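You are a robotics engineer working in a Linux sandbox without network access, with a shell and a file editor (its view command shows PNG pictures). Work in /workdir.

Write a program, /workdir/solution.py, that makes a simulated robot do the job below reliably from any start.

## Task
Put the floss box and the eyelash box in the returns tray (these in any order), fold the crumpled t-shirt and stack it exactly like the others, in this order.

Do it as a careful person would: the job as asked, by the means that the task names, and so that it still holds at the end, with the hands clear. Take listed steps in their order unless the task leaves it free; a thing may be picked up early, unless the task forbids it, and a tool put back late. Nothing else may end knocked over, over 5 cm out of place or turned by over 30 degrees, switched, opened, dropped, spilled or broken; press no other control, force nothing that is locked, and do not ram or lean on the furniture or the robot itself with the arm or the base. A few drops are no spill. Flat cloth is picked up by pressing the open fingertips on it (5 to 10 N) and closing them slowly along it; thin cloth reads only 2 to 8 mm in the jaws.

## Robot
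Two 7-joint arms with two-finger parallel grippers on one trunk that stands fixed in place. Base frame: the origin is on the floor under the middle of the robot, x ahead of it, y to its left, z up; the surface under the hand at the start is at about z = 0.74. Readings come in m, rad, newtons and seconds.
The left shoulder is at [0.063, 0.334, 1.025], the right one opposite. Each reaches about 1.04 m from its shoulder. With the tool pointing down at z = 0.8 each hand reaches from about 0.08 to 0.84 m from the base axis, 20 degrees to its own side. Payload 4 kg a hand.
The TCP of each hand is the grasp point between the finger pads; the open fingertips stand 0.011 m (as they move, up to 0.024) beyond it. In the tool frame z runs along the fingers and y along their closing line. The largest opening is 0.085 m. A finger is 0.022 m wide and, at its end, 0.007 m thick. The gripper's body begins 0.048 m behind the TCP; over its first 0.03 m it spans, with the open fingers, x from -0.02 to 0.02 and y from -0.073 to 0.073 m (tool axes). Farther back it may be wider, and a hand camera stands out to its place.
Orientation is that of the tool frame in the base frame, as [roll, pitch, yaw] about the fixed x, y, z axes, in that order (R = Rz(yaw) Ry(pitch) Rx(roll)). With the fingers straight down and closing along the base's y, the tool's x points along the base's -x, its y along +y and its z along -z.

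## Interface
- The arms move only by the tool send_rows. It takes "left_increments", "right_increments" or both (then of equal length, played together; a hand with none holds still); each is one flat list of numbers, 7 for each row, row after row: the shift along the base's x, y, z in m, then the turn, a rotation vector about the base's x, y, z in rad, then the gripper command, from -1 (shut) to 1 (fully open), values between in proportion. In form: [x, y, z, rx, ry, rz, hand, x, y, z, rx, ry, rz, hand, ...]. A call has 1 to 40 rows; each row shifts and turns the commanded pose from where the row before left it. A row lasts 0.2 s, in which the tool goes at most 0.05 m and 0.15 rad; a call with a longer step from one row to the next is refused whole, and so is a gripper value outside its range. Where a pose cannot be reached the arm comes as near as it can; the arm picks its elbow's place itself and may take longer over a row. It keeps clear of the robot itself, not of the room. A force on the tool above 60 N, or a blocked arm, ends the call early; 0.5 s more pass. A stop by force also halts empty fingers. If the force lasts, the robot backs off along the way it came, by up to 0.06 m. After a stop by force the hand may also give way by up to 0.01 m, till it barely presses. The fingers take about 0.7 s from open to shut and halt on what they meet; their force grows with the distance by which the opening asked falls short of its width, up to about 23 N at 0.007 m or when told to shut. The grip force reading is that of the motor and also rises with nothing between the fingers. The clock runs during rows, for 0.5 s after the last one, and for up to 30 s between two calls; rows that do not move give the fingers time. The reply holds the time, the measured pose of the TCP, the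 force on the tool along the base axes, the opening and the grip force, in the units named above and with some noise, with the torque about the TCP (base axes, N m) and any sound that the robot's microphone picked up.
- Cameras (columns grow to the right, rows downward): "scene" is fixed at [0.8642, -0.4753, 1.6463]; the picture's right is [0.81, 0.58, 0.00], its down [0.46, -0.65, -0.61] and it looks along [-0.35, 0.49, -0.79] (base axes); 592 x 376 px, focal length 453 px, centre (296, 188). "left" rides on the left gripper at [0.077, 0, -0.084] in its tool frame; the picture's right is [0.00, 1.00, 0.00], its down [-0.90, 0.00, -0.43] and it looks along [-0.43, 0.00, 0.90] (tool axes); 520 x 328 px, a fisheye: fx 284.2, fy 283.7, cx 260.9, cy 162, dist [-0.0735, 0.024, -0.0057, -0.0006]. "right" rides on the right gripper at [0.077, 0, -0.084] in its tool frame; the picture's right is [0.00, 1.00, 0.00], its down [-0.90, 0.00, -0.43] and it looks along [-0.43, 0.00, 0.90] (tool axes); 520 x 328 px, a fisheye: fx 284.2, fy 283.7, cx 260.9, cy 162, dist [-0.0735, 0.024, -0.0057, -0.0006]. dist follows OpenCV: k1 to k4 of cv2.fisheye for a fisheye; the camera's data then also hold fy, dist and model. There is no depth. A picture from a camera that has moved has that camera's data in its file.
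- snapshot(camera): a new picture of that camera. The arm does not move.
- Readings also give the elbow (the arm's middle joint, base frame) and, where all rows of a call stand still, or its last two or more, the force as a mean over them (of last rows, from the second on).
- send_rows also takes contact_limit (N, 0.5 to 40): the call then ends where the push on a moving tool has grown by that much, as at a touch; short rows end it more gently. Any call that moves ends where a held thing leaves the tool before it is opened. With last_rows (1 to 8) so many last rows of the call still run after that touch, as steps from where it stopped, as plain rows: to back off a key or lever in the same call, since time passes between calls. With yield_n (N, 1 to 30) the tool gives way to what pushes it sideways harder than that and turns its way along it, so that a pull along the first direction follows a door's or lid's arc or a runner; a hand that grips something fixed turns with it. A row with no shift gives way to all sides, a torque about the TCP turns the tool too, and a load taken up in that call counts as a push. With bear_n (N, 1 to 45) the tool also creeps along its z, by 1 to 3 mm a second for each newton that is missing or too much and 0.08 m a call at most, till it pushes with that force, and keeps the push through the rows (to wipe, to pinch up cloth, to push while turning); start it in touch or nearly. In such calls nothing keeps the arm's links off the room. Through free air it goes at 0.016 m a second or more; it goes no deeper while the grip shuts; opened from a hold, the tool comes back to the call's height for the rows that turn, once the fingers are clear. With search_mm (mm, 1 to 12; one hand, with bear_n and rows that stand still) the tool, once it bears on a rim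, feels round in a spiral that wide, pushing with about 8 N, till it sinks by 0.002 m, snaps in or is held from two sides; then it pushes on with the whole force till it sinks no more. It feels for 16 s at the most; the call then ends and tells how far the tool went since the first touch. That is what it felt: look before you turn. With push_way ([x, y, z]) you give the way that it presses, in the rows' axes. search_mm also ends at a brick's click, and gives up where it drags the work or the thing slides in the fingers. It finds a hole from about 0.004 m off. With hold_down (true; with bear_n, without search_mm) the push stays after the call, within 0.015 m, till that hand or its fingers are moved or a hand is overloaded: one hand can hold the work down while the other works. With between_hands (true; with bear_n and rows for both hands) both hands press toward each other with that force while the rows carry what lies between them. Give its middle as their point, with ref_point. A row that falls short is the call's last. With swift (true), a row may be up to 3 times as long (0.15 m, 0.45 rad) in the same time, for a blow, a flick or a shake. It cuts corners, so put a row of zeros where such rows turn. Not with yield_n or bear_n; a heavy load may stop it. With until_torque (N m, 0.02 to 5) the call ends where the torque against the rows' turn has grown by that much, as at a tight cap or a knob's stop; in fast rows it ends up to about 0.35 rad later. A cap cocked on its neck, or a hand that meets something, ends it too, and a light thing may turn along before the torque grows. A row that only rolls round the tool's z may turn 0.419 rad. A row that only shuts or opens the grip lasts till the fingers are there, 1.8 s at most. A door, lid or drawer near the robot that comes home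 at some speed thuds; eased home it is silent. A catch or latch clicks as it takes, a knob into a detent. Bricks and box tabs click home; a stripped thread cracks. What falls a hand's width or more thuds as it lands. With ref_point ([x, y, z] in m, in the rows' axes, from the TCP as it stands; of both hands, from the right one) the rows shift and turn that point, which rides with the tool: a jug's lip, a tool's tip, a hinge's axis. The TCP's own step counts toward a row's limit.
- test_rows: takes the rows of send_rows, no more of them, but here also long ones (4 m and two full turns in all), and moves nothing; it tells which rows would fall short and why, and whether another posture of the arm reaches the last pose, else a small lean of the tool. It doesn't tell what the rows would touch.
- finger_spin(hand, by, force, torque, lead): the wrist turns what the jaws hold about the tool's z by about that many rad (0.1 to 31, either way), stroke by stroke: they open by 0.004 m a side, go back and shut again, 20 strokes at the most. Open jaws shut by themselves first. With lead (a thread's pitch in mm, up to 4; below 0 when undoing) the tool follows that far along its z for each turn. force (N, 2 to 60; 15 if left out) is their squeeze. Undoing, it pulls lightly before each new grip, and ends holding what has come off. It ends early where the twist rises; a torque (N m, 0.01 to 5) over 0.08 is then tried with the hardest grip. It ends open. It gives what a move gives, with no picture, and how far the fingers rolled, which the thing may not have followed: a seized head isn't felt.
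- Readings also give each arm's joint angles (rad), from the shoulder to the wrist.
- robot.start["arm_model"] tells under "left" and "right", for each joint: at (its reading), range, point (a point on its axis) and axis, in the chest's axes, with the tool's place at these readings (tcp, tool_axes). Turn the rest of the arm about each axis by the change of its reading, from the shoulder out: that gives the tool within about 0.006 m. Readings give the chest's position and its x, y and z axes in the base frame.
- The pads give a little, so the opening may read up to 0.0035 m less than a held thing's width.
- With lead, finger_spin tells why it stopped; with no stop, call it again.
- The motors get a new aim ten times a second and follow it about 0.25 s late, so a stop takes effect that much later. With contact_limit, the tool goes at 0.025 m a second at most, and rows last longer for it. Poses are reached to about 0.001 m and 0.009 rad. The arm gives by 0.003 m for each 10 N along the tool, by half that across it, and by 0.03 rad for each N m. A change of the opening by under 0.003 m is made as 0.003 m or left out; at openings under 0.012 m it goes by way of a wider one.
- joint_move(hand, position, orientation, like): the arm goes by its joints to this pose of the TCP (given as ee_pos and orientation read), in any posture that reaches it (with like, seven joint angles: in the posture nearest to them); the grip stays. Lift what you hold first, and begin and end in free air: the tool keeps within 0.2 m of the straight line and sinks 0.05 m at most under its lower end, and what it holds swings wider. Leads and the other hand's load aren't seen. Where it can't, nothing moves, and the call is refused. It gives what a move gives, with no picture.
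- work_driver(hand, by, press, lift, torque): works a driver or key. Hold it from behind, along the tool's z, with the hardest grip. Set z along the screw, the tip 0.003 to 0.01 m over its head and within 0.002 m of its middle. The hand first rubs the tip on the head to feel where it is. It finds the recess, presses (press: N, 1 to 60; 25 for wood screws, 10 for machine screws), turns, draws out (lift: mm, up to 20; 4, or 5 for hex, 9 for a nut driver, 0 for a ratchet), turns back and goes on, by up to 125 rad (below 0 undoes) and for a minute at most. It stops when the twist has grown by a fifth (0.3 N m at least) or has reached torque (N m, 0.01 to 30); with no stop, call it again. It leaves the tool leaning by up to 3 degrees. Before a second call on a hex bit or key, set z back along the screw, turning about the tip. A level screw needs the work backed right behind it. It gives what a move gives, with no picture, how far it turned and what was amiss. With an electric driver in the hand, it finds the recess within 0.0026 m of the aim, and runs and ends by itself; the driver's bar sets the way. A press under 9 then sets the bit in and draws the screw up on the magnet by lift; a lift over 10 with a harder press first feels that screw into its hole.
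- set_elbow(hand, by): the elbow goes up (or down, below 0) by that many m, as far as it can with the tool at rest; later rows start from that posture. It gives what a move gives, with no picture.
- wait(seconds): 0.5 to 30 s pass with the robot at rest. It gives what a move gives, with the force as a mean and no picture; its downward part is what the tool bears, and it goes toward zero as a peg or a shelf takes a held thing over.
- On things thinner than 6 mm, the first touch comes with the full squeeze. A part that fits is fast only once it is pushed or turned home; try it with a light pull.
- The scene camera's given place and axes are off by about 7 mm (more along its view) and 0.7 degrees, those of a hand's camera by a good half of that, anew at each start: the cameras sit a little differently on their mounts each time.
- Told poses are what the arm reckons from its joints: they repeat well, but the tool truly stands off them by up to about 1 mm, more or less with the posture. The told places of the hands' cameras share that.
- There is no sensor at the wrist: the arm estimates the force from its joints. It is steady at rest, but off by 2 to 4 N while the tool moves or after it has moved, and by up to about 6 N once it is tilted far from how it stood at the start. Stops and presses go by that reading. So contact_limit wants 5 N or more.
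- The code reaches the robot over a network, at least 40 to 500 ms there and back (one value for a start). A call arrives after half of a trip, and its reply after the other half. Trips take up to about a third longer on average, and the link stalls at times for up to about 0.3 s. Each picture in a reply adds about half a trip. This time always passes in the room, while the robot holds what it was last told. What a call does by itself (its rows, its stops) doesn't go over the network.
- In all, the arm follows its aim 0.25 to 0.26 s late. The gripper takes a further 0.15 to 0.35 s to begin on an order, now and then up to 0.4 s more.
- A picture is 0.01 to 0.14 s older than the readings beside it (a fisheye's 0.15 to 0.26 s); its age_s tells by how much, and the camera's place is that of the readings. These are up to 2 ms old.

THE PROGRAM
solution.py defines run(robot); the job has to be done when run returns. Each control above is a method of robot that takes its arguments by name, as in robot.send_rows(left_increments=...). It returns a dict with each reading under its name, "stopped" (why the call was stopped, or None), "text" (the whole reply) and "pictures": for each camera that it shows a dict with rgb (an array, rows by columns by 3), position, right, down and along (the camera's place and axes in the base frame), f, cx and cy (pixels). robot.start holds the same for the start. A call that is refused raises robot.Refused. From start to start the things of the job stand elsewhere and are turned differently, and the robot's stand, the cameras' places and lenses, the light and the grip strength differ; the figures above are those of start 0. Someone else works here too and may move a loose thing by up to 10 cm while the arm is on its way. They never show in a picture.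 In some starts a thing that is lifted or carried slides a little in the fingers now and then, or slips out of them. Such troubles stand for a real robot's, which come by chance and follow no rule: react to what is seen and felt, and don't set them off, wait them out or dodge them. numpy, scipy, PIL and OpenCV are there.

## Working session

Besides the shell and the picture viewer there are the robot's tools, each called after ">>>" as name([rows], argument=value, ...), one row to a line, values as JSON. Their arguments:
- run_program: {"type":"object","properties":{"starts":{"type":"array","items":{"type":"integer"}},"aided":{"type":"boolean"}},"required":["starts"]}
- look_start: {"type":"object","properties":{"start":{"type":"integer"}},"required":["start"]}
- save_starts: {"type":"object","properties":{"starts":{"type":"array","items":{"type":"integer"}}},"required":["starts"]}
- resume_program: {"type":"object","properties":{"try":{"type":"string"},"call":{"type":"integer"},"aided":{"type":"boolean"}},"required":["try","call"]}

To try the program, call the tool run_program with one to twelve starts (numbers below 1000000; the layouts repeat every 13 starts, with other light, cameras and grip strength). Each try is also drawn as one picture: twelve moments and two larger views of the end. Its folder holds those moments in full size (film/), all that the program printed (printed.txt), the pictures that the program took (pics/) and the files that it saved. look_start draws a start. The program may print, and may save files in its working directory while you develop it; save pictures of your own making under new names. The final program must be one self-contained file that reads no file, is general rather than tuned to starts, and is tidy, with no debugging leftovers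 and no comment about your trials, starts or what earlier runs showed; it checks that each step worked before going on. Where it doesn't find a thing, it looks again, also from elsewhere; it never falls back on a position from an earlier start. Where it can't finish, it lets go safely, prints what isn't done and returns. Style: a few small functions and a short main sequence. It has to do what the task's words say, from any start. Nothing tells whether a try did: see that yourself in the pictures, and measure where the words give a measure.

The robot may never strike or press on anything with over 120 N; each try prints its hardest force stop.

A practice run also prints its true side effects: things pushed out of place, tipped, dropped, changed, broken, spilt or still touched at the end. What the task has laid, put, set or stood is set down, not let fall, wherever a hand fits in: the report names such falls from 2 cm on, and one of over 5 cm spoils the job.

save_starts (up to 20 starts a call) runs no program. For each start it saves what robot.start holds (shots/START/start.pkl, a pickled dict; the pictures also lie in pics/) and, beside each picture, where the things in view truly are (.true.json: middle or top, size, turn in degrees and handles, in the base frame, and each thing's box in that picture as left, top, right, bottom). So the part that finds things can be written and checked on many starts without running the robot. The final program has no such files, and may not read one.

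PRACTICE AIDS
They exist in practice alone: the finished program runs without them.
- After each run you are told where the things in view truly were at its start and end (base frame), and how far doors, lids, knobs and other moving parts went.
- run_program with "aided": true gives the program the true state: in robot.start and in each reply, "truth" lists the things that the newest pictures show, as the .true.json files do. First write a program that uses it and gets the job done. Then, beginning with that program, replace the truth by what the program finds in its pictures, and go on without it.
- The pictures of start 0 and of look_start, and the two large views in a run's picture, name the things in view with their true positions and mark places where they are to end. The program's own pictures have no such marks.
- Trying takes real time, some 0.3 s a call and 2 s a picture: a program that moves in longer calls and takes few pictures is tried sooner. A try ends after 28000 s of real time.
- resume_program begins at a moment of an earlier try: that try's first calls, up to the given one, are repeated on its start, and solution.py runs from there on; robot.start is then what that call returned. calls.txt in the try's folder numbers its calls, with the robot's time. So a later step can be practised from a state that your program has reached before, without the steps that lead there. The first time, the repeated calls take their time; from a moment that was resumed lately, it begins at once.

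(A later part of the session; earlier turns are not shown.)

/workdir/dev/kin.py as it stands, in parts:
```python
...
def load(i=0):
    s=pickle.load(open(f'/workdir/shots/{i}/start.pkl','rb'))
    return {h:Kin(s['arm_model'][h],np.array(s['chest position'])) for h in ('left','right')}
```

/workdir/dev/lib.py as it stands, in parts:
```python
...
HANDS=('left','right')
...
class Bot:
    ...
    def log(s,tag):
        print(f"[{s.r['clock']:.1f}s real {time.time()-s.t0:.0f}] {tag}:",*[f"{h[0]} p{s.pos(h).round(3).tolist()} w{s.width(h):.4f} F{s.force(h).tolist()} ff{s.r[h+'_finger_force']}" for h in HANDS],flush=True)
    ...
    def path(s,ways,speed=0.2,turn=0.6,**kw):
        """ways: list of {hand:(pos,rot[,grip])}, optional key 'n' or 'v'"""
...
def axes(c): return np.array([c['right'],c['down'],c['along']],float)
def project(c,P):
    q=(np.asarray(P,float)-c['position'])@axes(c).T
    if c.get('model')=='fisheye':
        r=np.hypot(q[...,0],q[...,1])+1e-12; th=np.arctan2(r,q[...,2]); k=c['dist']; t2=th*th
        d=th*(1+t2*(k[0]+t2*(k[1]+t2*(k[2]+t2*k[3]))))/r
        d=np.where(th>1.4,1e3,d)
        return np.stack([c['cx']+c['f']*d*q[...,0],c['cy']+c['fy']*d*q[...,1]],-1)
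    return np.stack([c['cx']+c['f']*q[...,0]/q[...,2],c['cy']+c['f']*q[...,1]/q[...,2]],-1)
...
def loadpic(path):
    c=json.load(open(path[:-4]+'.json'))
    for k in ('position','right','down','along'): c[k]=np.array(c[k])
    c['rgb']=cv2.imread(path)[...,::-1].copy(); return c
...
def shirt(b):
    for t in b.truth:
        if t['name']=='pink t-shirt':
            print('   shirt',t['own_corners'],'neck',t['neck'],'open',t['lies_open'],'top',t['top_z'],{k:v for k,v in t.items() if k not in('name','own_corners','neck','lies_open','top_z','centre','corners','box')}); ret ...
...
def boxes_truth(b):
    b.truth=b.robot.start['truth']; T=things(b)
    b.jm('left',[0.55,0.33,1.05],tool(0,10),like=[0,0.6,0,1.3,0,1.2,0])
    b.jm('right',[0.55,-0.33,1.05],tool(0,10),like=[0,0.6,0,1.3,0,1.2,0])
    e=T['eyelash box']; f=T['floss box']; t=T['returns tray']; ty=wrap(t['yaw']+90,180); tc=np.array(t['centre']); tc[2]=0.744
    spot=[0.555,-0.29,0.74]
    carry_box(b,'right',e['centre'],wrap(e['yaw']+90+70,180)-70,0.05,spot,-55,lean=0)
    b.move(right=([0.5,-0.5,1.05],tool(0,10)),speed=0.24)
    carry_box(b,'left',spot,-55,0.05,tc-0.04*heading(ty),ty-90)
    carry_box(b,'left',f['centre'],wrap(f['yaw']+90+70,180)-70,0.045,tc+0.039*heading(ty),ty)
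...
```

View /workdir/tmp/z.png

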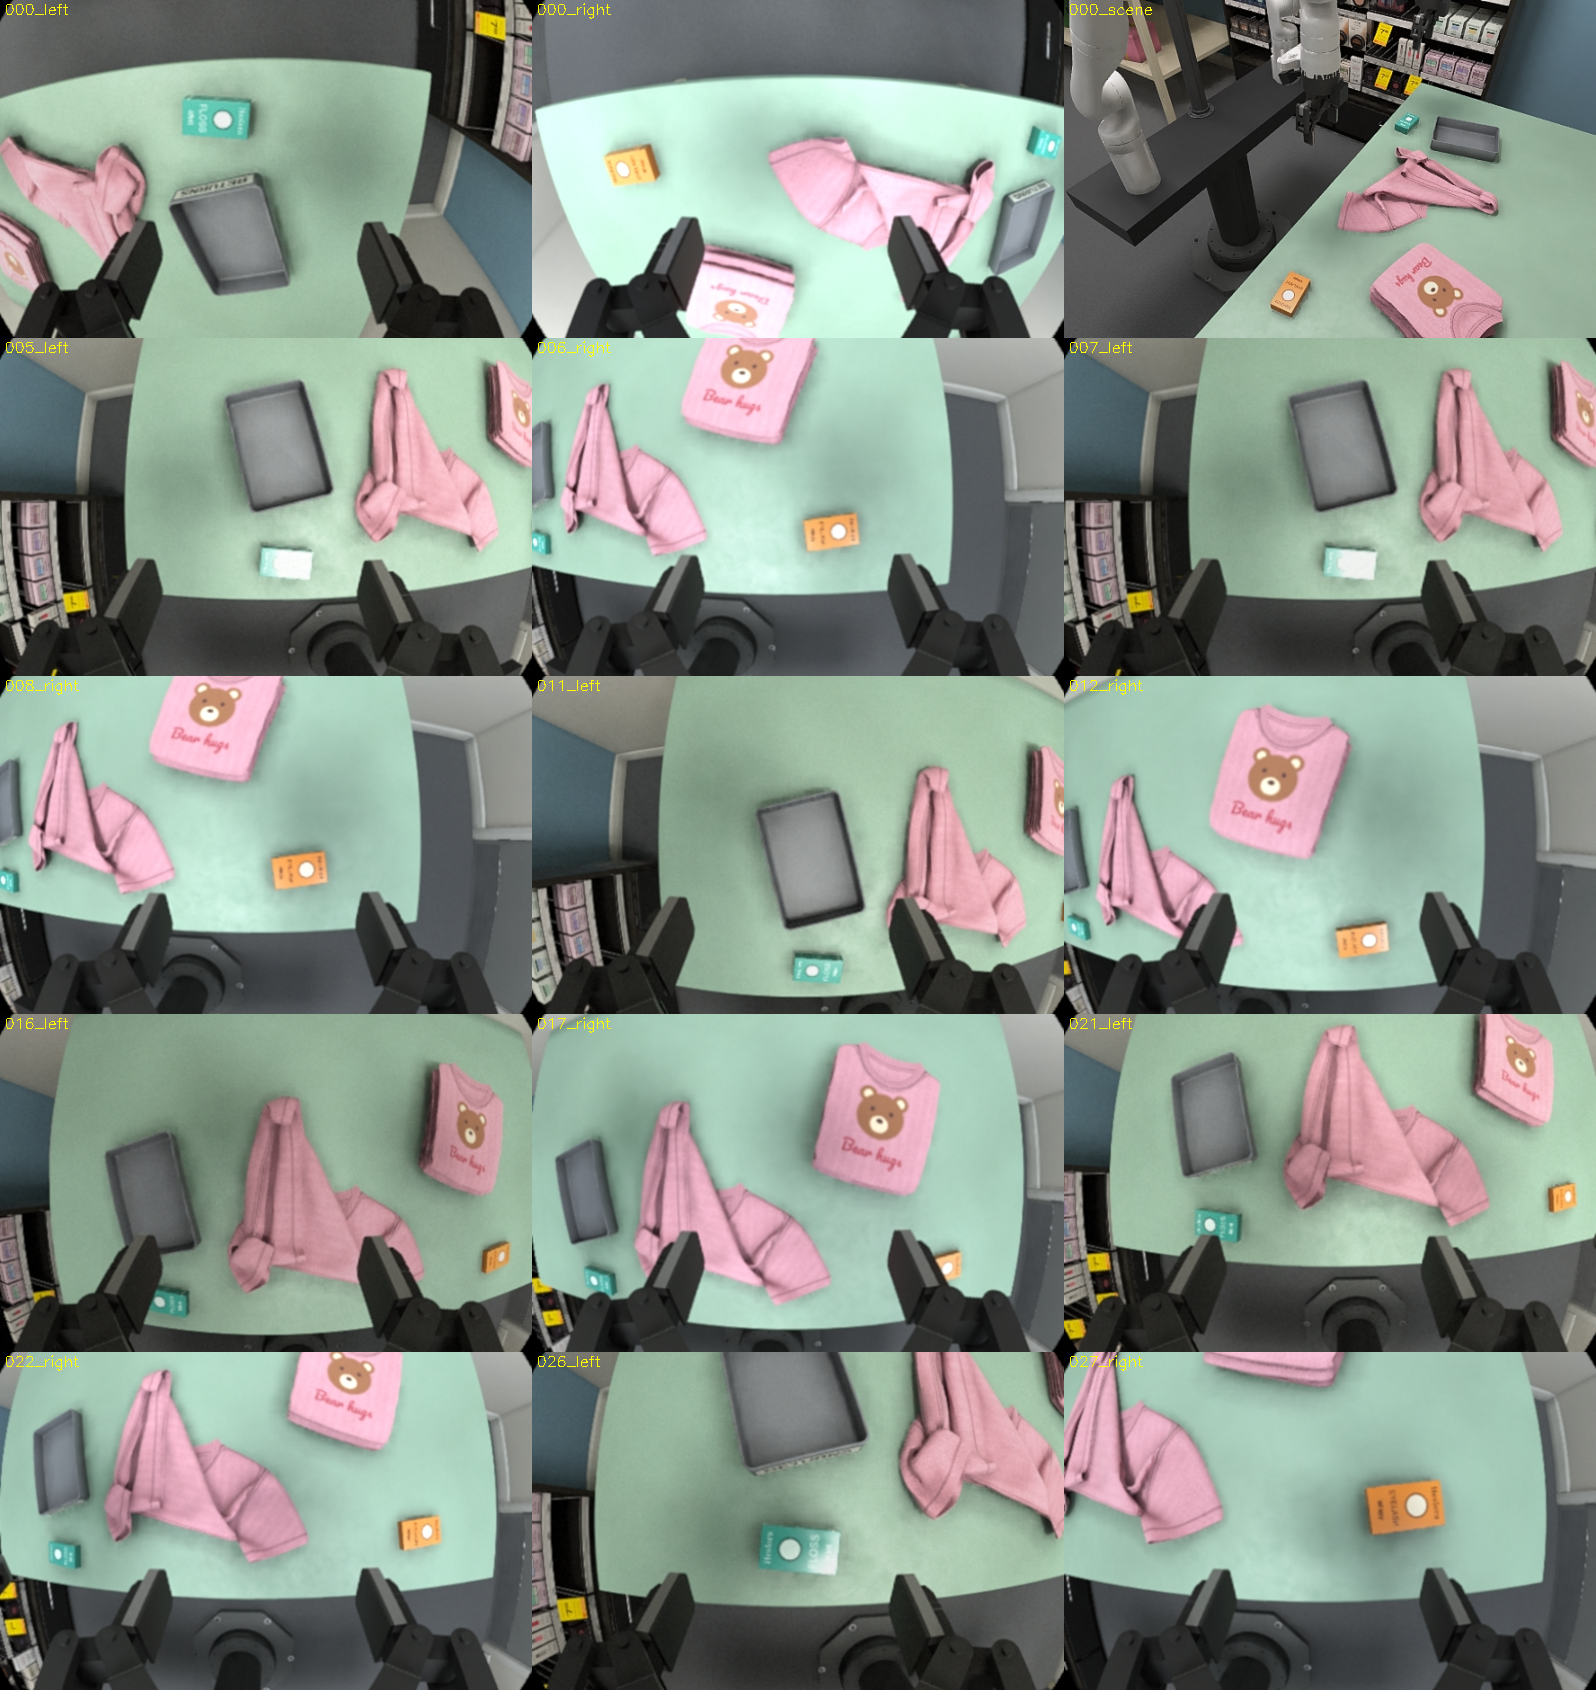

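```bash
cd /workdir; cat > dev/t_fing.py <<'E'
import sys,glob; sys.path.insert(0,'/workdir/dev')
from lib import *
ims=[]
for r in sorted(glob.glob('runs/013_*')):
    for h in HANDS:
        fs=sorted(glob.glob(r+f'/pics/*_{h}.png'))
        cs=[loadpic(f) for f in fs]
        im=cs[3]['rgb'][190:270]
        ims.append(cv2.resize(np.hstack([im[:,100:190],im[:,330:420]]),None,fx=2,fy=2,interpolation=cv2.INTER_CUBIC))
        print(r[-7:],h,[round(cs[0][k],1) for k in('f','fy','cx','cy')],cs[0]['dist'],cs[0]['rgb'].shape)
cv2.imwrite('tmp/z.png',np.vstack([np.hstack(ims[i:i+4]) for i in range(0,24,4)])[...,::-1])
E
python dev/t_fing.py
```

```text
_start1 left [284.2, 283.7, 260.9, 162.0] [-0.0735, 0.024, -0.0057, -0.0006] (328, 520, 3)
_start1 right [284.2, 283.7, 260.9, 162.0] [-0.0735, 0.024, -0.0057, -0.0006] (328, 520, 3)
start10 left [284.2, 283.7, 260.9, 162.0] [-0.0735, 0.024, -0.0057, -0.0006] (328, 520, 3)
start10 right [284.2, 283.7, 260.9, 162.0] [-0.0735, 0.024, -0.0057, -0.0006] (328, 520, 3)
start11 left [284.2, 283.7, 260.9, 162.0] [-0.0735, 0.024, -0.0057, -0.0006] (328, 520, 3)
start11 right [284.2, 283.7, 260.9, 162.0] [-0.0735, 0.024, -0.0057, -0.0006] (328, 520, 3)
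start12 left [284.2, 283.7, 260.9, 162.0] [-0.0735, 0.024, -0.0057, -0.0006] (328, 520, 3)
start12 right [284.2, 283.7, 260.9, 162.0] [-0.0735, 0.024, -0.0057, -0.0006] (328, 520, 3)
start16 left [284.2, 283.7, 260.9, 162.0] [-0.0735, 0.024, -0.0057, -0.0006] (328, 520, 3)
start16 right [284.2, 283.7, 260.9, 162.0] [-0.0735, 0.024, -0.0057, -0.0006] (328, 520, 3)
_start2 left [284.2, 283.7, 260.9, 162.0] [-0.0735, 0.024, -0.0057, -0.0006] (328, 520, 3)
_start2 right [284.2, 283.7, 260.9, 162.0] [-0.0735, 0.024, -0.0057, -0.0006] (328, 520, 3)
_start4 left [284.2, 283.7, 260.9, 162.0] [-0.0735, 0.024, -0.0057, -0.0006] (328, 520, 3)
_start4 right [284.2, 283.7, 260.9, 162.0] [-0.0735, 0.024, -0.0057, -0.0006] (328, 520, 3)
_start5 left [284.2, 283.7, 260.9, 162.0] [-0.0735, 0.024, -0.0057, -0.0006] (328, 520, 3)
_start5 right [284.2, 283.7, 260.9, 162.0] [-0.0735, 0.024, -0.0057, -0.0006] (328, 520, 3)
_start6 left [284.2, 283.7, 260.9, 162.0] [-0.0735, 0.024, -0.0057, -0.0006] (328, 520, 3)
_start6 right [284.2, 283.7, 260.9, 162.0] [-0.0735, 0.024, -0.0057, -0.0006] (328, 520, 3)
_start7 left [284.2, 283.7, 260.9, 162.0] [-0.0735, 0.024, -0.0057, -0.0006] (328, 520, 3)
_start7 right [284.2, 283.7, 260.9, 162.0] [-0.0735, 0.024, -0.0057, -0.0006] (328, 520, 3)
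_start8 left [284.2, 283.7, 260.9, 162.0] [-0.0735, 0.024, -0.0057, -0.0006] (328, 520, 3)
_start8 right [284.2, 283.7, 260.9, 162.0] [-0.0735, 0.024, -0.0057, -0.0006] (328, 520, 3)
_start9 left [284.2, 283.7, 260.9, 162.0] [-0.0735, 0.024, -0.0057, -0.0006] (328, 520, 3)
_start9 right [284.2, 283.7, 260.9, 162.0] [-0.0735, 0.024, -0.0057, -0.0006] (328, 520, 3)
```

View /workdir/tmp/z.png

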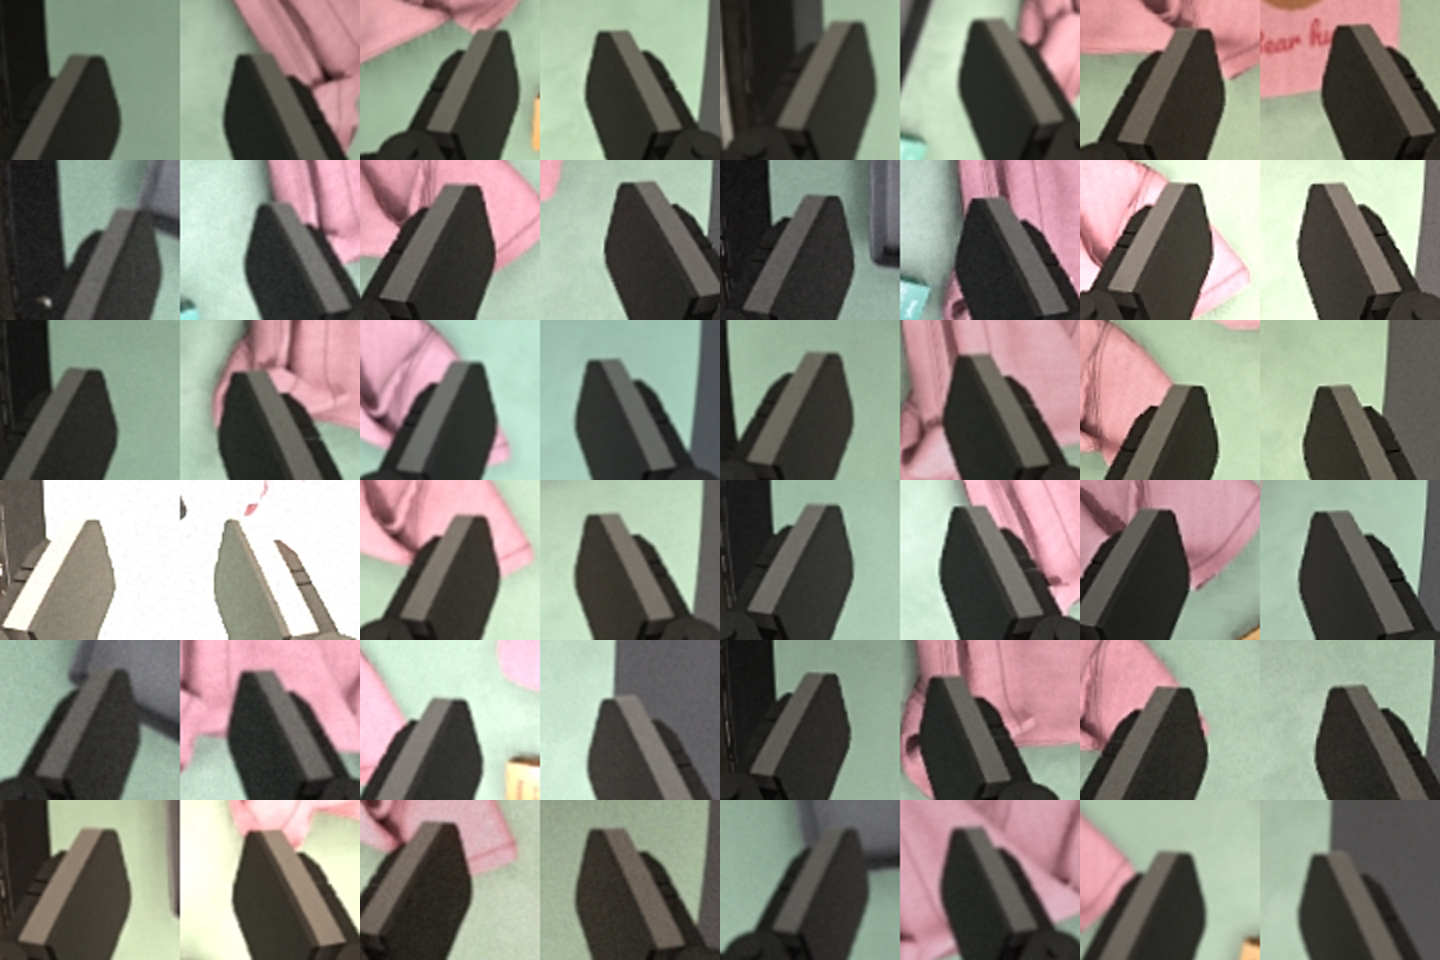

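```bash
cd /workdir; cat > dev/t_col.py <<'E'
import sys,glob; sys.path.insert(0,'/workdir/dev')
from lib import *
def samp(c,P):
    uv=project(c,np.array(P,float)).astype(np.float32).reshape(1,-1,2)
    return cv2.remap(c['rgb'],uv[...,0],uv[...,1],cv2.INTER_LINEAR)[0].astype(float)
def patch(t,z,k=0.35):
    a=t['yaw']; s=sorted(t['size'])[-2:] if len(t['size'])==3 else t['size']; c=t.get('centre',t.get('top'))
    r=min(s)*k
    return [[c[0]+i,c[1]+j,z] for i in np.linspace(-r,r,9) for j in np.linspace(-r,r,9)]
def ch(v): return f"({np.log(v[0]/v[1]):+.2f},{np.log(v[2]/v[1]):+.2f},{v.max():3.0f})"
for r in sorted(glob.glob('runs/013_*')):
    T={t['name']:t for t in json.load(open(r+'/truth.json'))[::-1]}
    for h in HANDS:
        cs=[loadpic(f) for f in sorted(glob.glob(r+f'/pics/*_{h}.png'))]
        c=cs[5]; X,Y=np.meshgrid(np.linspace(.55,.95,30),np.linspace(-.5,.5,40)); tb=np.median(samp(c,np.stack([X,Y,X*0+.74],-1)),0)
        f=lambda n,z:ch(np.median(samp(c,patch(T[n],z)),0)/tb*200)
        sh=T['pink t-shirt']['neck']
        big=np.max([x['rgb'].max(2) for x in cs[3:6]],0).astype(float); big=cv2.GaussianBlur(big,(0,0),0.8)
        out=[]
        for win in (big[185:262,135:205],big[185:262,315:385][:,::-1]):
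            lo,hi=np.percentile(win,3),np.percentile(win,60); d=win<(lo+hi)/2
            out+=[int(np.argmax(d.sum(1)>2)),int(70-np.argmax(d.sum(0)[::-1]>2))]
        print(r[-2:],h[0],'table',ch(tb),'pink',ch(np.median(samp(c,[[sh[0]-.03+i,sh[1]+j,.76] for i in(-.02,0,.02) for j in(-.02,0,.02)]),0)/tb*200),'floss',f('floss box',.764),'eye',f('eyelash box',.76),'tray',f('returns',.744),out)
E
python dev/t_col.py
```

```text
t1 l table (-0.02,-0.12,152) pink (+0.35,+0.15,266) floss (-0.62,-0.02,179) eye (+0.30,-0.30,301) tray (-0.01,+0.10,144) [33, 25, 32, 33]
t1 r table (-0.04,-0.13,172) pink (+0.38,+0.16,255) floss (-0.53,-0.01,180) eye (+0.32,-0.30,309) tray (+0.02,+0.10,139) [20, 45, 21, 32]
10 l table (-0.08,-0.14,190) pink (+0.40,+0.18,278) floss (-0.36,+0.00,170) eye (+0.34,-0.31,283) tray (+0.08,+0.12,141) [16, 43, 15, 26]
10 r table (-0.02,-0.17,141) pink (+0.42,+0.17,284) floss (-0.47,-0.01,176) eye (+0.28,-0.19,314) tray (+0.07,+0.12,134) [20, 37, 18, 24]
11 l table (-0.05,-0.05,183) pink (+0.35,+0.14,266) floss (-0.58,-0.01,179) eye (+0.33,-0.39,286) tray (+0.02,+0.12,146) [30, 46, 27, 23]
11 r table (-0.02,-0.08,176) pink (+0.38,+0.16,271) floss (-0.63,-0.01,181) eye (+0.28,-0.33,295) tray (+0.01,+0.12,145) [18, 33, 17, 23]
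12 l table (-0.02,-0.05,181) pink (+0.36,+0.15,256) floss (-0.56,-0.00,170) eye (+0.30,-0.44,279) tray (+0.02,+0.12,142) [23, 61, 24, 28]
12 r table (+0.00,-0.11,226) pink (+0.20,+0.16,226) floss (-0.47,-0.02,171) eye (+0.01,-0.23,226) tray (+0.04,+0.11,142) [17, 32, 17, 36]
16 l table (-0.10,-0.12,187) pink (+0.40,+0.17,278) floss (-0.59,+0.01,180) eye (+0.43,-0.51,295) tray (+0.08,+0.13,158) [30, 24, 31, 36]
16 r table (-0.14,-0.07,197) pink (+0.42,+0.17,277) floss (-0.51,+0.01,189) eye (+0.41,-0.39,294) tray (+0.08,+0.13,152) [26, 34, 25, 37]
t2 l table (-0.08,-0.12,202) pink (+0.41,+0.16,232) floss (-0.42,+0.00,199) eye (+0.30,-0.30,256) tray (+0.06,+0.11,153) [21, 32, 23, 34]
t2 r table (-0.03,-0.15,163) pink (+0.39,+0.15,233) floss (-0.51,-0.01,198) eye (+0.12,-0.02,297) tray (+0.05,+0.10,143) [38, 34, 38, 33]
t4 l table (+0.00,+0.00,254) pink (+0.00,+0.00,200) floss (-0.05,+0.00,200) eye (-0.00,-0.00,201) tray (+0.00,+0.00,200) [25, 23, 25, 38]
t4 r table (-0.05,-0.11,172) pink (+0.37,+0.16,272) floss (-0.55,-0.01,188) eye (+0.31,-0.26,288) tray (+0.06,+0.10,149) [23, 35, 22, 38]
t5 l table (-0.03,-0.08,212) pink (+0.32,+0.16,247) floss (-0.44,-0.01,187) eye (+0.11,-0.21,247) tray (+0.01,+0.11,152) [17, 32, 18, 35]
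t5 r table (-0.01,-0.05,162) pink (+0.33,+0.13,261) floss (-0.66,-0.04,173) eye (+0.12,-0.09,304) tray (-0.01,+0.08,134) [20, 20, 21, 36]
t6 l table (-0.06,-0.07,179) pink (+0.41,+0.16,225) floss (-0.40,+0.01,216) eye (+0.46,-0.41,286) tray (+0.05,+0.11,149) [20, 35, 21, 31]
t6 r table (-0.04,-0.07,190) pink (+0.39,+0.17,228) floss (-0.56,-0.01,193) eye (+0.40,-0.36,278) tray (+0.04,+0.11,145) [35, 26, 34, 31]
t7 l table (-0.03,-0.07,171) pink (+0.38,+0.13,242) floss (-0.51,-0.04,191) eye (+0.33,-0.46,304) tray (+0.02,+0.08,141) [22, 30, 23, 45]
t7 r table (-0.02,-0.10,184) pink (+0.37,+0.15,248) floss (-0.59,-0.01,177) eye (+0.32,-0.46,282) tray (+0.02,+0.12,141) [29, 29, 29, 28]
t8 l table (-0.00,-0.16,205) pink (+0.23,+0.16,245) floss (-0.44,+0.02,194) eye (+0.27,-0.30,249) tray (+0.09,+0.12,168) [20, 30, 21, 29]
t8 r table (-0.04,-0.13,183) pink (+0.30,+0.16,264) floss (-0.40,+0.00,184) eye (+0.34,-0.38,262) tray (+0.08,+0.11,161) [16, 21, 19, 37]
t9 l table (-0.09,-0.09,196) pink (+0.44,+0.18,215) floss (-0.41,+0.02,199) eye (+0.32,-0.21,275) tray (+0.07,+0.12,141) [20, 39, 19, 35]
t9 r table (-0.06,-0.11,180) pink (+0.44,+0.17,218) floss (-0.43,+0.01,210) eye (+0.18,-0.02,301) tray (+0.07,+0.11,137) [32, 28, 32, 36]
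```

```bash
cd /workdir; cat > dev/see.py <<'E'
import cv2
import numpy as np
from scipy.spatial.transform import Rotation as Rot

TABLE = 0.74
RES = 0.002
ORIGIN = np.array([0.40, -0.70])
GRID = ORIGIN + RES * np.stack(np.mgrid[:360, :700], -1)


def unit(v):
    return np.asarray(v, float) / np.linalg.norm(v)


def heading(deg):
    return np.array([np.cos(np.radians(deg)), np.sin(np.radians(deg))])


def bearing(v):
    return np.degrees(np.arctan2(v[1], v[0]))


def wrap(deg, period=360.0):
    return (deg + period / 2) % period - period / 2


class Frame:
    """A place and heading on the table; s runs along the heading, t to its left."""

    def __init__(self, origin, yaw, size=None):
        self.origin, self.yaw, self.size = np.array(origin[:2], float), yaw, size
        self.axes = np.array([heading(yaw), heading(yaw + 90)])

    def at(self, s, t, z=None):
        xy = self.origin + np.array([s, t]) @ self.axes
        return xy if z is None else np.append(xy, z)

    def local(self, xy):
        return (np.asarray(xy)[..., :2] - self.origin) @ self.axes.T


def mount_error(pictures):
    """How far a hand's camera sits off its told place (camera axes), from its open fingertips."""
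    light = np.max([cv2.GaussianBlur(p["rgb"].max(2).astype(np.float32), (0, 0), 0.8) for p in pictures], 0)
    marks = []
    for window in (light[185:262, 135:205], light[185:262, 315:385][:, ::-1]):
        low, high = np.percentile(window, [3, 70])
        dark = window < 0.7 * low + 0.3 * high
        marks.append((np.argmax(dark.sum(1) > 2), 70 - np.argmax(dark.sum(0)[::-1] > 2)))
    return np.array(marks).ravel()


class View:
    """A picture that can be laid flat on any level plane."""

    def __init__(self, picture, shift=np.zeros(3)):
        self.picture = picture
        self.axes = np.array([picture[k] for k in ("right", "down", "along")], float)
        self.position = np.array(picture["position"]) + shift @ self.axes
        self.rgb = cv2.GaussianBlur(picture["rgb"].astype(np.float32), (0, 0), 0.6)
        if picture.get("model") == "fisheye":
            v, u = np.indices(self.rgb.shape[:2])
            u, v = u - picture["cx"], v - picture["cy"]
            self.rgb[((v > 30) & (abs(u) > 75)) | (np.hypot(u, v) > 270)] = np.nan
        seen = self.flat(TABLE)[GRID[..., 0] > 0.52]
        seen = seen[np.isfinite(seen[:, 0])]
        green = 2 * seen[:, 1] - seen[:, 0] - seen[:, 2]
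        table = np.median(seen[green >= np.percentile(green, 60)], 0)
        self.dazzled = table.min() > 245
        self.rgb /= table

    def pixels(self, points):
        p = self.picture
        q = (points - self.position) @ self.axes.T
        r = np.hypot(q[..., 0], q[..., 1]) + 1e-9
        angle = np.minimum(np.arctan2(r, q[..., 2]), 1.4)
        if p.get("model") == "fisheye":
            radius = angle * np.polyval([*p["dist"][::-1], 1], angle ** 2)
        else:
            radius = np.tan(angle)
        return (q[..., :2] * (p["f"] * radius / r)[..., None] + [p["cx"], p["cy"]]).astype(np.float32)

    def flat(self, z):
        """Colours over GRID at height z, as shares of the table's colour; NaN where unseen."""
        uv = self.pixels(np.dstack([GRID, np.full(GRID.shape[:2], z)]))
        return cv2.remap(self.rgb, uv, None, cv2.INTER_LINEAR, borderValue=(np.nan,) * 3)


def pinkness(c):
    return ((c[..., 0] + c[..., 2]) / 2 - c[..., 1]) / np.sqrt(c.mean(-1) + 0.05)


def tealness(c):
    return (c[..., 1] - c[..., 0]) / (c[..., 1] + 0.1)


def orangeness(c):
    return (c[..., 1] - c[..., 2]) / (c[..., 1] + 0.1)


def greyness(c):
    return np.minimum(pinkness(c) / 0.1, (1.15 - c[..., 0]) / 0.3)


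def footprint(view, score, low, high):
    """The score of what stands upright between two heights."""
    return np.minimum(score(view.flat(low)), score(view.flat(high)))


def outlines(mask, clean=3):
    """The outlines of a mask's patches in base x, y, the largest first."""
    kernel = np.ones((clean, clean), np.uint8)
    mask = cv2.morphologyEx(mask.astype(np.uint8), cv2.MORPH_CLOSE, kernel)
    mask = cv2.morphologyEx(mask, cv2.MORPH_OPEN, kernel)
    found = cv2.findContours(mask, cv2.RETR_EXTERNAL, cv2.CHAIN_APPROX_NONE)[0]
    return [ORIGIN + RES * c[:, 0, ::-1] for c in sorted(found, key=cv2.contourArea, reverse=True)]


def area(outline):
    return cv2.contourArea(outline.astype(np.float32))


def rectangle(points):
    """The smallest rectangle round the points, heading along its long side and away from the robot."""
    centre, size, angle = cv2.minAreaRect((points * 1000).astype(np.float32))
    yaw = angle if size[0] >= size[1] else angle + 90
    return Frame(np.array(centre) / 1000, wrap(yaw, 180), np.sort(size)[::-1] / 1000 + RES)
E
cat > dev/t_see.py <<'E'
import sys,glob,json; sys.path.insert(0,'/workdir/dev')
from lib import loadpic,HANDS
from see import *
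ims=[]
def show(a,lo,hi):
    a=np.nan_to_num((a-lo)/(hi-lo),nan=0.15); return cv2.applyColorMap((np.clip(a,0,1)*255).astype(np.uint8),cv2.COLORMAP_JET)[::-1,::-1]
for r in sorted(glob.glob('runs/013_*'))[int(sys.argv[1]):int(sys.argv[2])]:
    for h in HANDS:
        cs=[loadpic(f) for f in sorted(glob.glob(r+f'/pics/*_{h}.png'))]
        v=View(cs[3]); c=v.flat(0.755); sl=np.s_[:,0:450] if h=='left' else np.s_[:,250:]
        ims.append(np.hstack([x[sl] for x in [np.nan_to_num(np.clip(c*170,0,255)).astype(np.uint8)[::-1,::-1,::-1],show(pinkness(c),-0.1,0.4),show((tealness if h=='left' else orangeness)(c),-0.1,0.5),show(greyness(c),-0.5,1.5)]]))
cv2.imwrite('tmp/z.png',cv2.resize(np.vstack(ims),None,fx=0.8,fy=0.8,interpolation=cv2.INTER_AREA))
E
python dev/t_see.py 3 6
```

```text
(no output)
```

View /workdir/tmp/z.png

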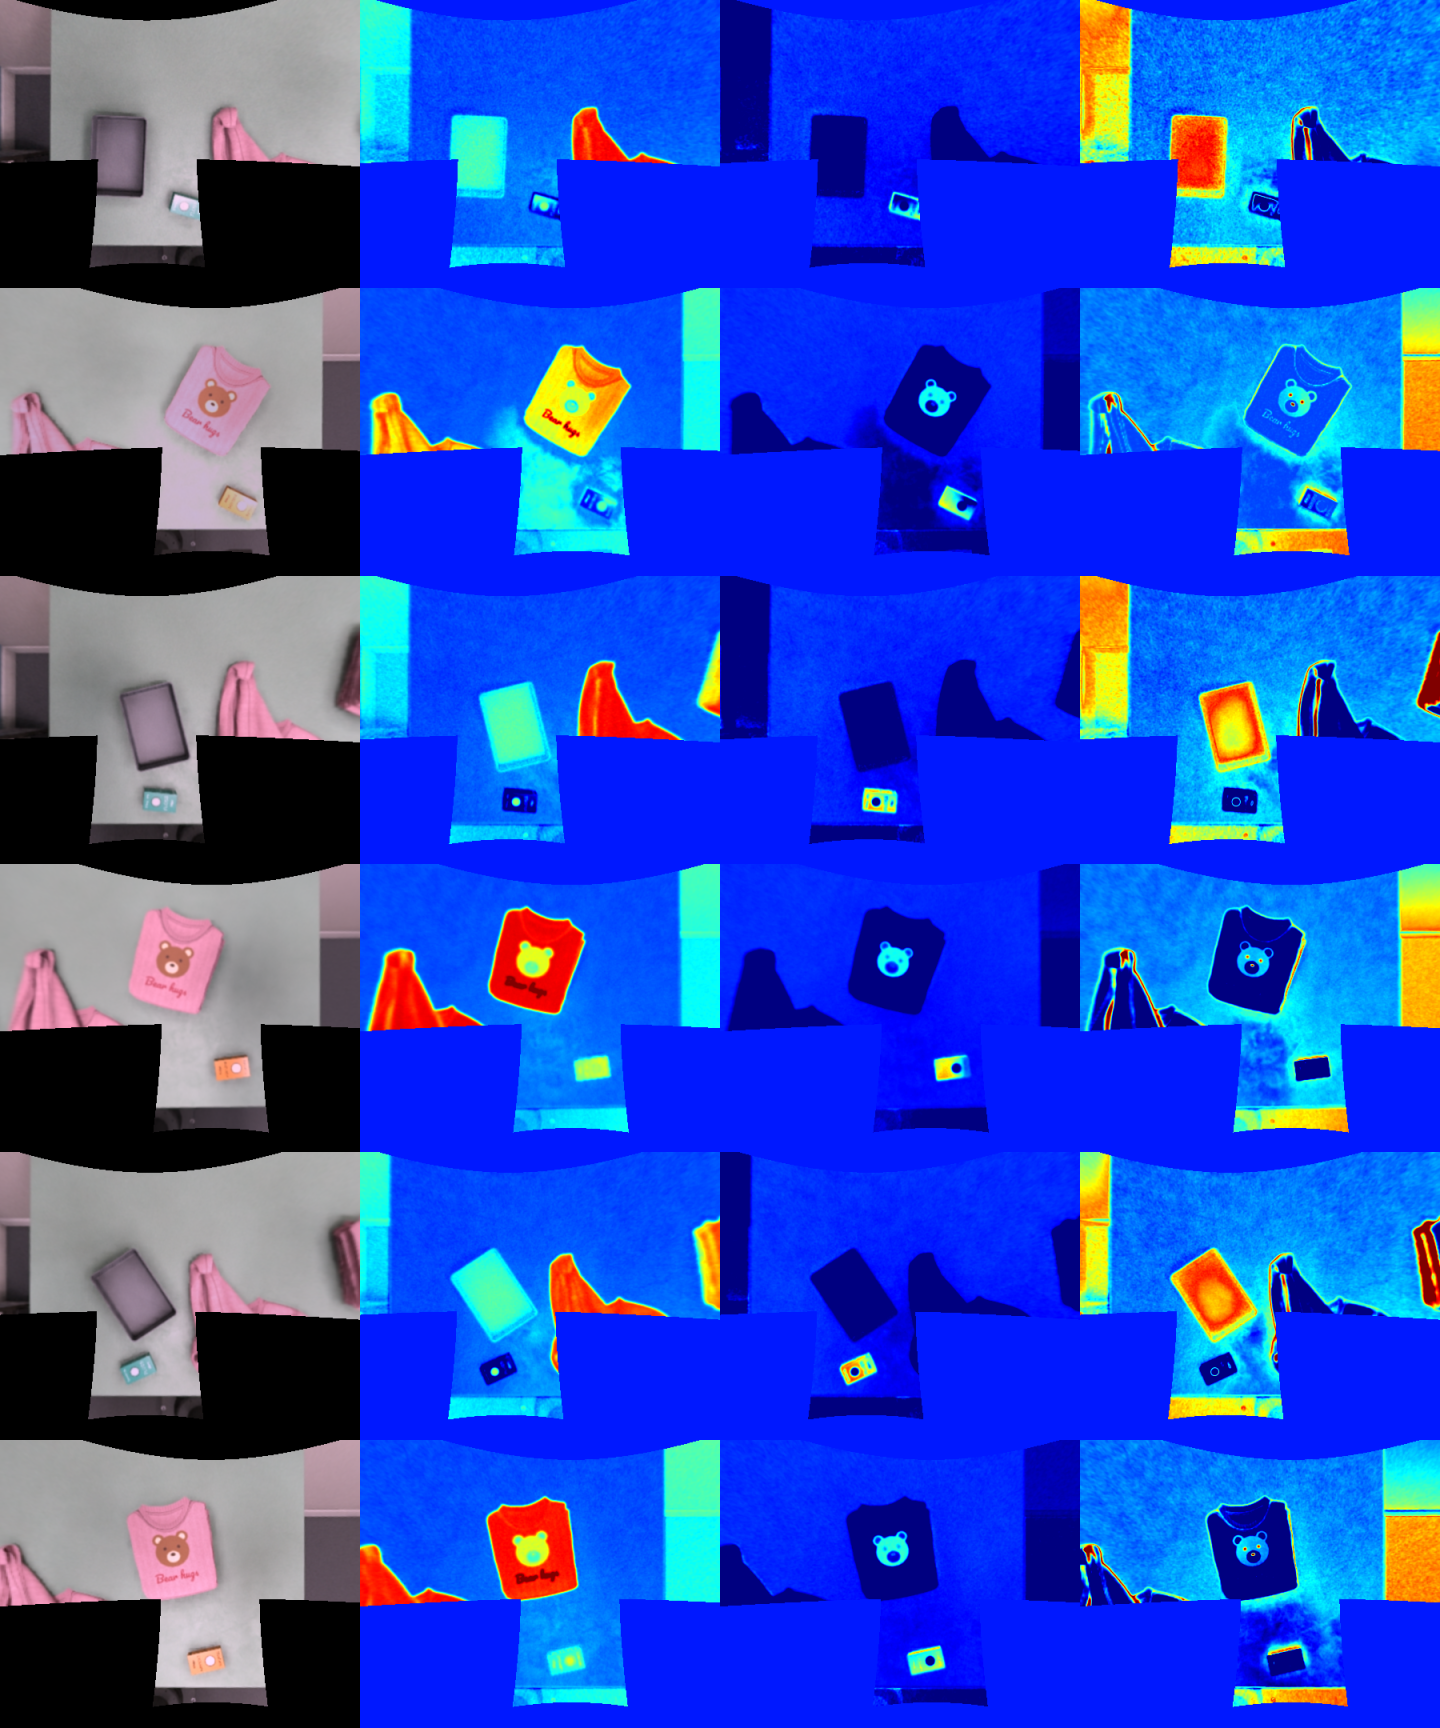

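```bash
cd /workdir; python - <<'E'
import re
s=open('dev/see.py').read()
s=s.replace('''            self.rgb[((v > 30) & (abs(u) > 75)) | (np.hypot(u, v) > 270)] = np.nan''','''            fingers = (abs(u) > 82) & (v > np.maximum(36, 0.9 * abs(u) - 105))
            self.rgb[fingers | (np.hypot(u, v) > 270)] = np.nan''')
s=s.replace('''        self.rgb /= table
''','''        self.rgb = np.dstack([self.rgb / table, np.clip((250 - self.rgb[..., 1]) / 10, 0, 1)]).astype(np.float32)
''').replace("(np.nan,) * 3","(np.nan,) * 4")
s=s.replace("return ((c[..., 0] + c[..., 2]) / 2 - c[..., 1]) / np.sqrt(c.mean(-1) + 0.05)","return c[..., 3] * ((c[..., 0] + c[..., 2]) / 2 - c[..., 1]) / np.sqrt(c[..., :3].mean(-1) + 0.05)")
s=s.replace("    return np.minimum(pinkness(c) / 0.1, (1.15 - c[..., 0]) / 0.3)","    return np.where((pinkness(c) < 0.19) & (c[..., 1] < 0.95), pinkness(c), 0)")
s+='''

def find_block(view, score, level, size, base=TABLE):
    """The upright block of that colour and size (length, width, height), or None."""
    for outline in outlines(footprint(view, score, base + 0.004, base + size[2]) > level, 4):
        found = rectangle(outline)
        if np.all(abs(found.size - size[:2]) < 0.005 + 0.05 * np.array(size[:2])) and area(outline) > 0.7 * np.prod(found.size):
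            return found
'''
open('dev/see.py','w').write(s)
E
cat > dev/t_err.py <<'E'
import sys,glob,json; sys.path.insert(0,'/workdir/dev')
from lib import loadpic,HANDS
from see import *
D=[]
for r in sorted(glob.glob('runs/013_*')):
    T={t['name']:t for t in sorted(json.load(open(r+'/truth.json')),key=lambda t:t.get('centre',[0,0,0])[2])}
    for h in HANDS:
        cs=[loadpic(f) for f in sorted(glob.glob(r+f'/pics/*_{h}.png'))]
        m=mount_error([cs[0],cs[3],cs[5]]); out=[]; E=[]
        for c in cs:
            v=View(c)
            if h=='left': items=[('floss box',tealness,0.17,(0.08,0.045,0.024)),('returns tray',greyness,0.06,(0.19,0.13,0.04))]
            else: items=[('eyelash box',orangeness,0.14,(0.085,0.05,0.02))]
            o=''
            for n,sc,l,size in items:
                f=find_block(v,sc,l,size)
                if f is None: o+=' --'; continue
                e=(f.origin-T[n]['centre'][:2])*1000; o+=f" {e[0]:+.0f},{e[1]:+.0f}/{wrap(f.yaw-T[n]['yaw'],90):+.0f}"
                if c['along'][2]<-0.97 and c['position'][2]>1.1 and np.abs(e).max()<20: E.append(e)
            out.append(o)
        print(r[-2:],h[0],m,'|'.join(out))
        if E: D.append([*m,*np.median(E,0)])
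D=np.array(D); A=np.c_[D[:,0]+D[:,2],D[:,1]-D[:,3],np.ones(len(D))]
print(D.mean(0),D.std(0))
for k in (4,5):
    w=np.linalg.lstsq(A,D[:,k],rcond=None)[0]; print(w,(A@w-D[:,k]).round(1))
E
python dev/t_err.py
```

```text
t1 l [34 25 33 33]  -- +7,+3/+1| -- +2,+7/+1| -- +2,+7/+1| -- +1,+6/+1| -- --| -- -0,+11/+1| -- --
t1 r [21 44 21 31]  --| --| --| --| --| --| +3,-1/+0
10 l [17 42 16 25]  -- -4,+8/+0| -- +10,+2/+0| -- +10,+2/+0| -- +11,+1/-0| -- +13,-1/+0| -- +11,+1/-0| -- --
10 r [20 37 18 24]  --| +9,+3/+0| +8,+1/+2| --| --| --| --
11 l [30 45 27 22]  -- --| -- +1,-1/+0| -- +1,-1/+0| -- +2,-2/+1| -- +3,-3/+1| -- -1,-0/+1| -- --
11 r [18 32 17 22]  --| --| --| --| --| +10,+1/+1| +10,+4/-1
12 l [23 31 25 28]  -- --| -- +7,+3/-1| -- +7,+4/-0| -- +6,+4/-0| -- --| +6,+6/-2 +9,+8/-1| -- --
12 r [17 31 17 36]  --| --| --| --| --| --| --
16 l [30 23 31 35]  -- +10,-1/+0| -- +1,+6/+0| -- +1,+6/+0| -- +1,+6/+0| -- --| -- +2,+10/+0| -- --
16 r [27 33 26 37]  --| +8,+11/+1| +7,+11/+0| --| --| +9,+14/-1| +5,+10/+0
t2 l [22 31 23 33]  -- +2,-3/-0| -- +7,+7/-0| -- +7,+7/-0| -- +8,+8/-0| -- +9,+12/+1| -- +9,+10/-0| +7,+7/-1 --
t2 r [38 34 38 33]  --| --| --| --| --| --| -1,+5/+1
t4 l [25 22 25 37]  -- --| -- --| -- --| -- --| -- --| -- --| -- --
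t4 r [24 35 23 37]  --| --| --| --| --| --| +5,+7/-0
t5 l [18 31 19 35]  -- -2,-0/-1| -- +12,+5/-0| -- +12,+5/-1| -- +12,+6/+0| -- +15,+10/+0| -- +12,+6/+0| +10,+6/-1 --
t5 r [20 20 21 35]  --| --| --| --| --| --| --
t6 l [20 34 21 31]  -- --| -- +6,+4/-0| -- +6,+4/+0| -- +8,+2/-0| -- +9,+5/-1| -- +8,+4/-1| +5,+4/-1 --
t6 r [35 26 35 31]  --| --| --| --| --| --| --
t7 l [22 30 24 45]  -- -1,+0/+0| -- +1,+8/+1| -- +1,+8/+1| -- +5,+8/+1| -- --| -- +2,+4/-0| -- --
t7 r [29 29 29 27]  --| +5,+6/+0| +5,+5/+1| --| --| +5,+1/+1| +5,+5/+1
t8 l [20 30 21 28]  -- +1,+3/-1| -- +8,+5/-1| -- +8,+5/-1| -- +8,+6/-1| -- --| -- +9,+11/-1| -- --
t8 r [17 21 20 36]  --| --| --| --| --| +6,+3/-1| +7,+5/-1
t9 l [20 39 20 34]  -- -4,+7/+0| -- +6,+2/-0| -- +7,+2/-0| -- +10,+2/-0| -- +10,+0/+0| -- --| -- --
t9 r [32 27 32 35]  --| --| --| --| --| --| --
[22.9375     32.0625     23.125      30.9375      6.43367004  4.46054173] [5.18975854 6.21961363 4.88460592 6.05669825 3.40023376 2.98858774]
[-0.26698625  0.04382478 18.68242146] [-0.7 -0.1  0.9  3.1 -0.6 -0.7  0.8 -3.3 -1.  -3.1  0.1  4.5 -1.6 -0.2
  1.7  0.1]
[ 0.07033291 -0.1838404   1.4276527 ] [ 0.8 -0.8  0.   2.   1.2  0.3  1.8 -4.9 -2.7 -0.9 -0.1 -0.6 -0.1 -1.6
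  4.   1.5]
```

```bash
cd /workdir; cat > dev/t_box.py <<'E'
import sys,glob,json; sys.path.insert(0,'/workdir/dev')
from lib import loadpic,HANDS
from see import *
rows=[]
for r in sorted(glob.glob('runs/013_*')):
    T={t['name']:t for t in json.load(open(r+'/truth.json'))}
    row=[]
    for h,n in (('left','floss box'),('right','eyelash box')):
        cs=[loadpic(f) for f in sorted(glob.glob(r+f'/pics/*_{h}.png'))]
        sc=loadpic(r+'/pics/000_scene.png')
        for c in [cs[i] for i in (0,1,3,5,6)]+[sc]:
            a=View(c).flat(0.762); i,j=((np.array(T[n]['centre'][:2])-ORIGIN)/RES).round().astype(int)
            row.append(cv2.resize(np.nan_to_num(np.clip(a[i-32:i+32,j-32:j+32,:3]*150,0,255)).astype(np.uint8)[::-1,::-1,::-1],None,fx=2,fy=2,interpolation=cv2.INTER_CUBIC))
    rows.append(np.hstack(row))
cv2.imwrite('tmp/z.png',np.vstack(rows))
E
python dev/t_box.py
```

```text
(no output)
```

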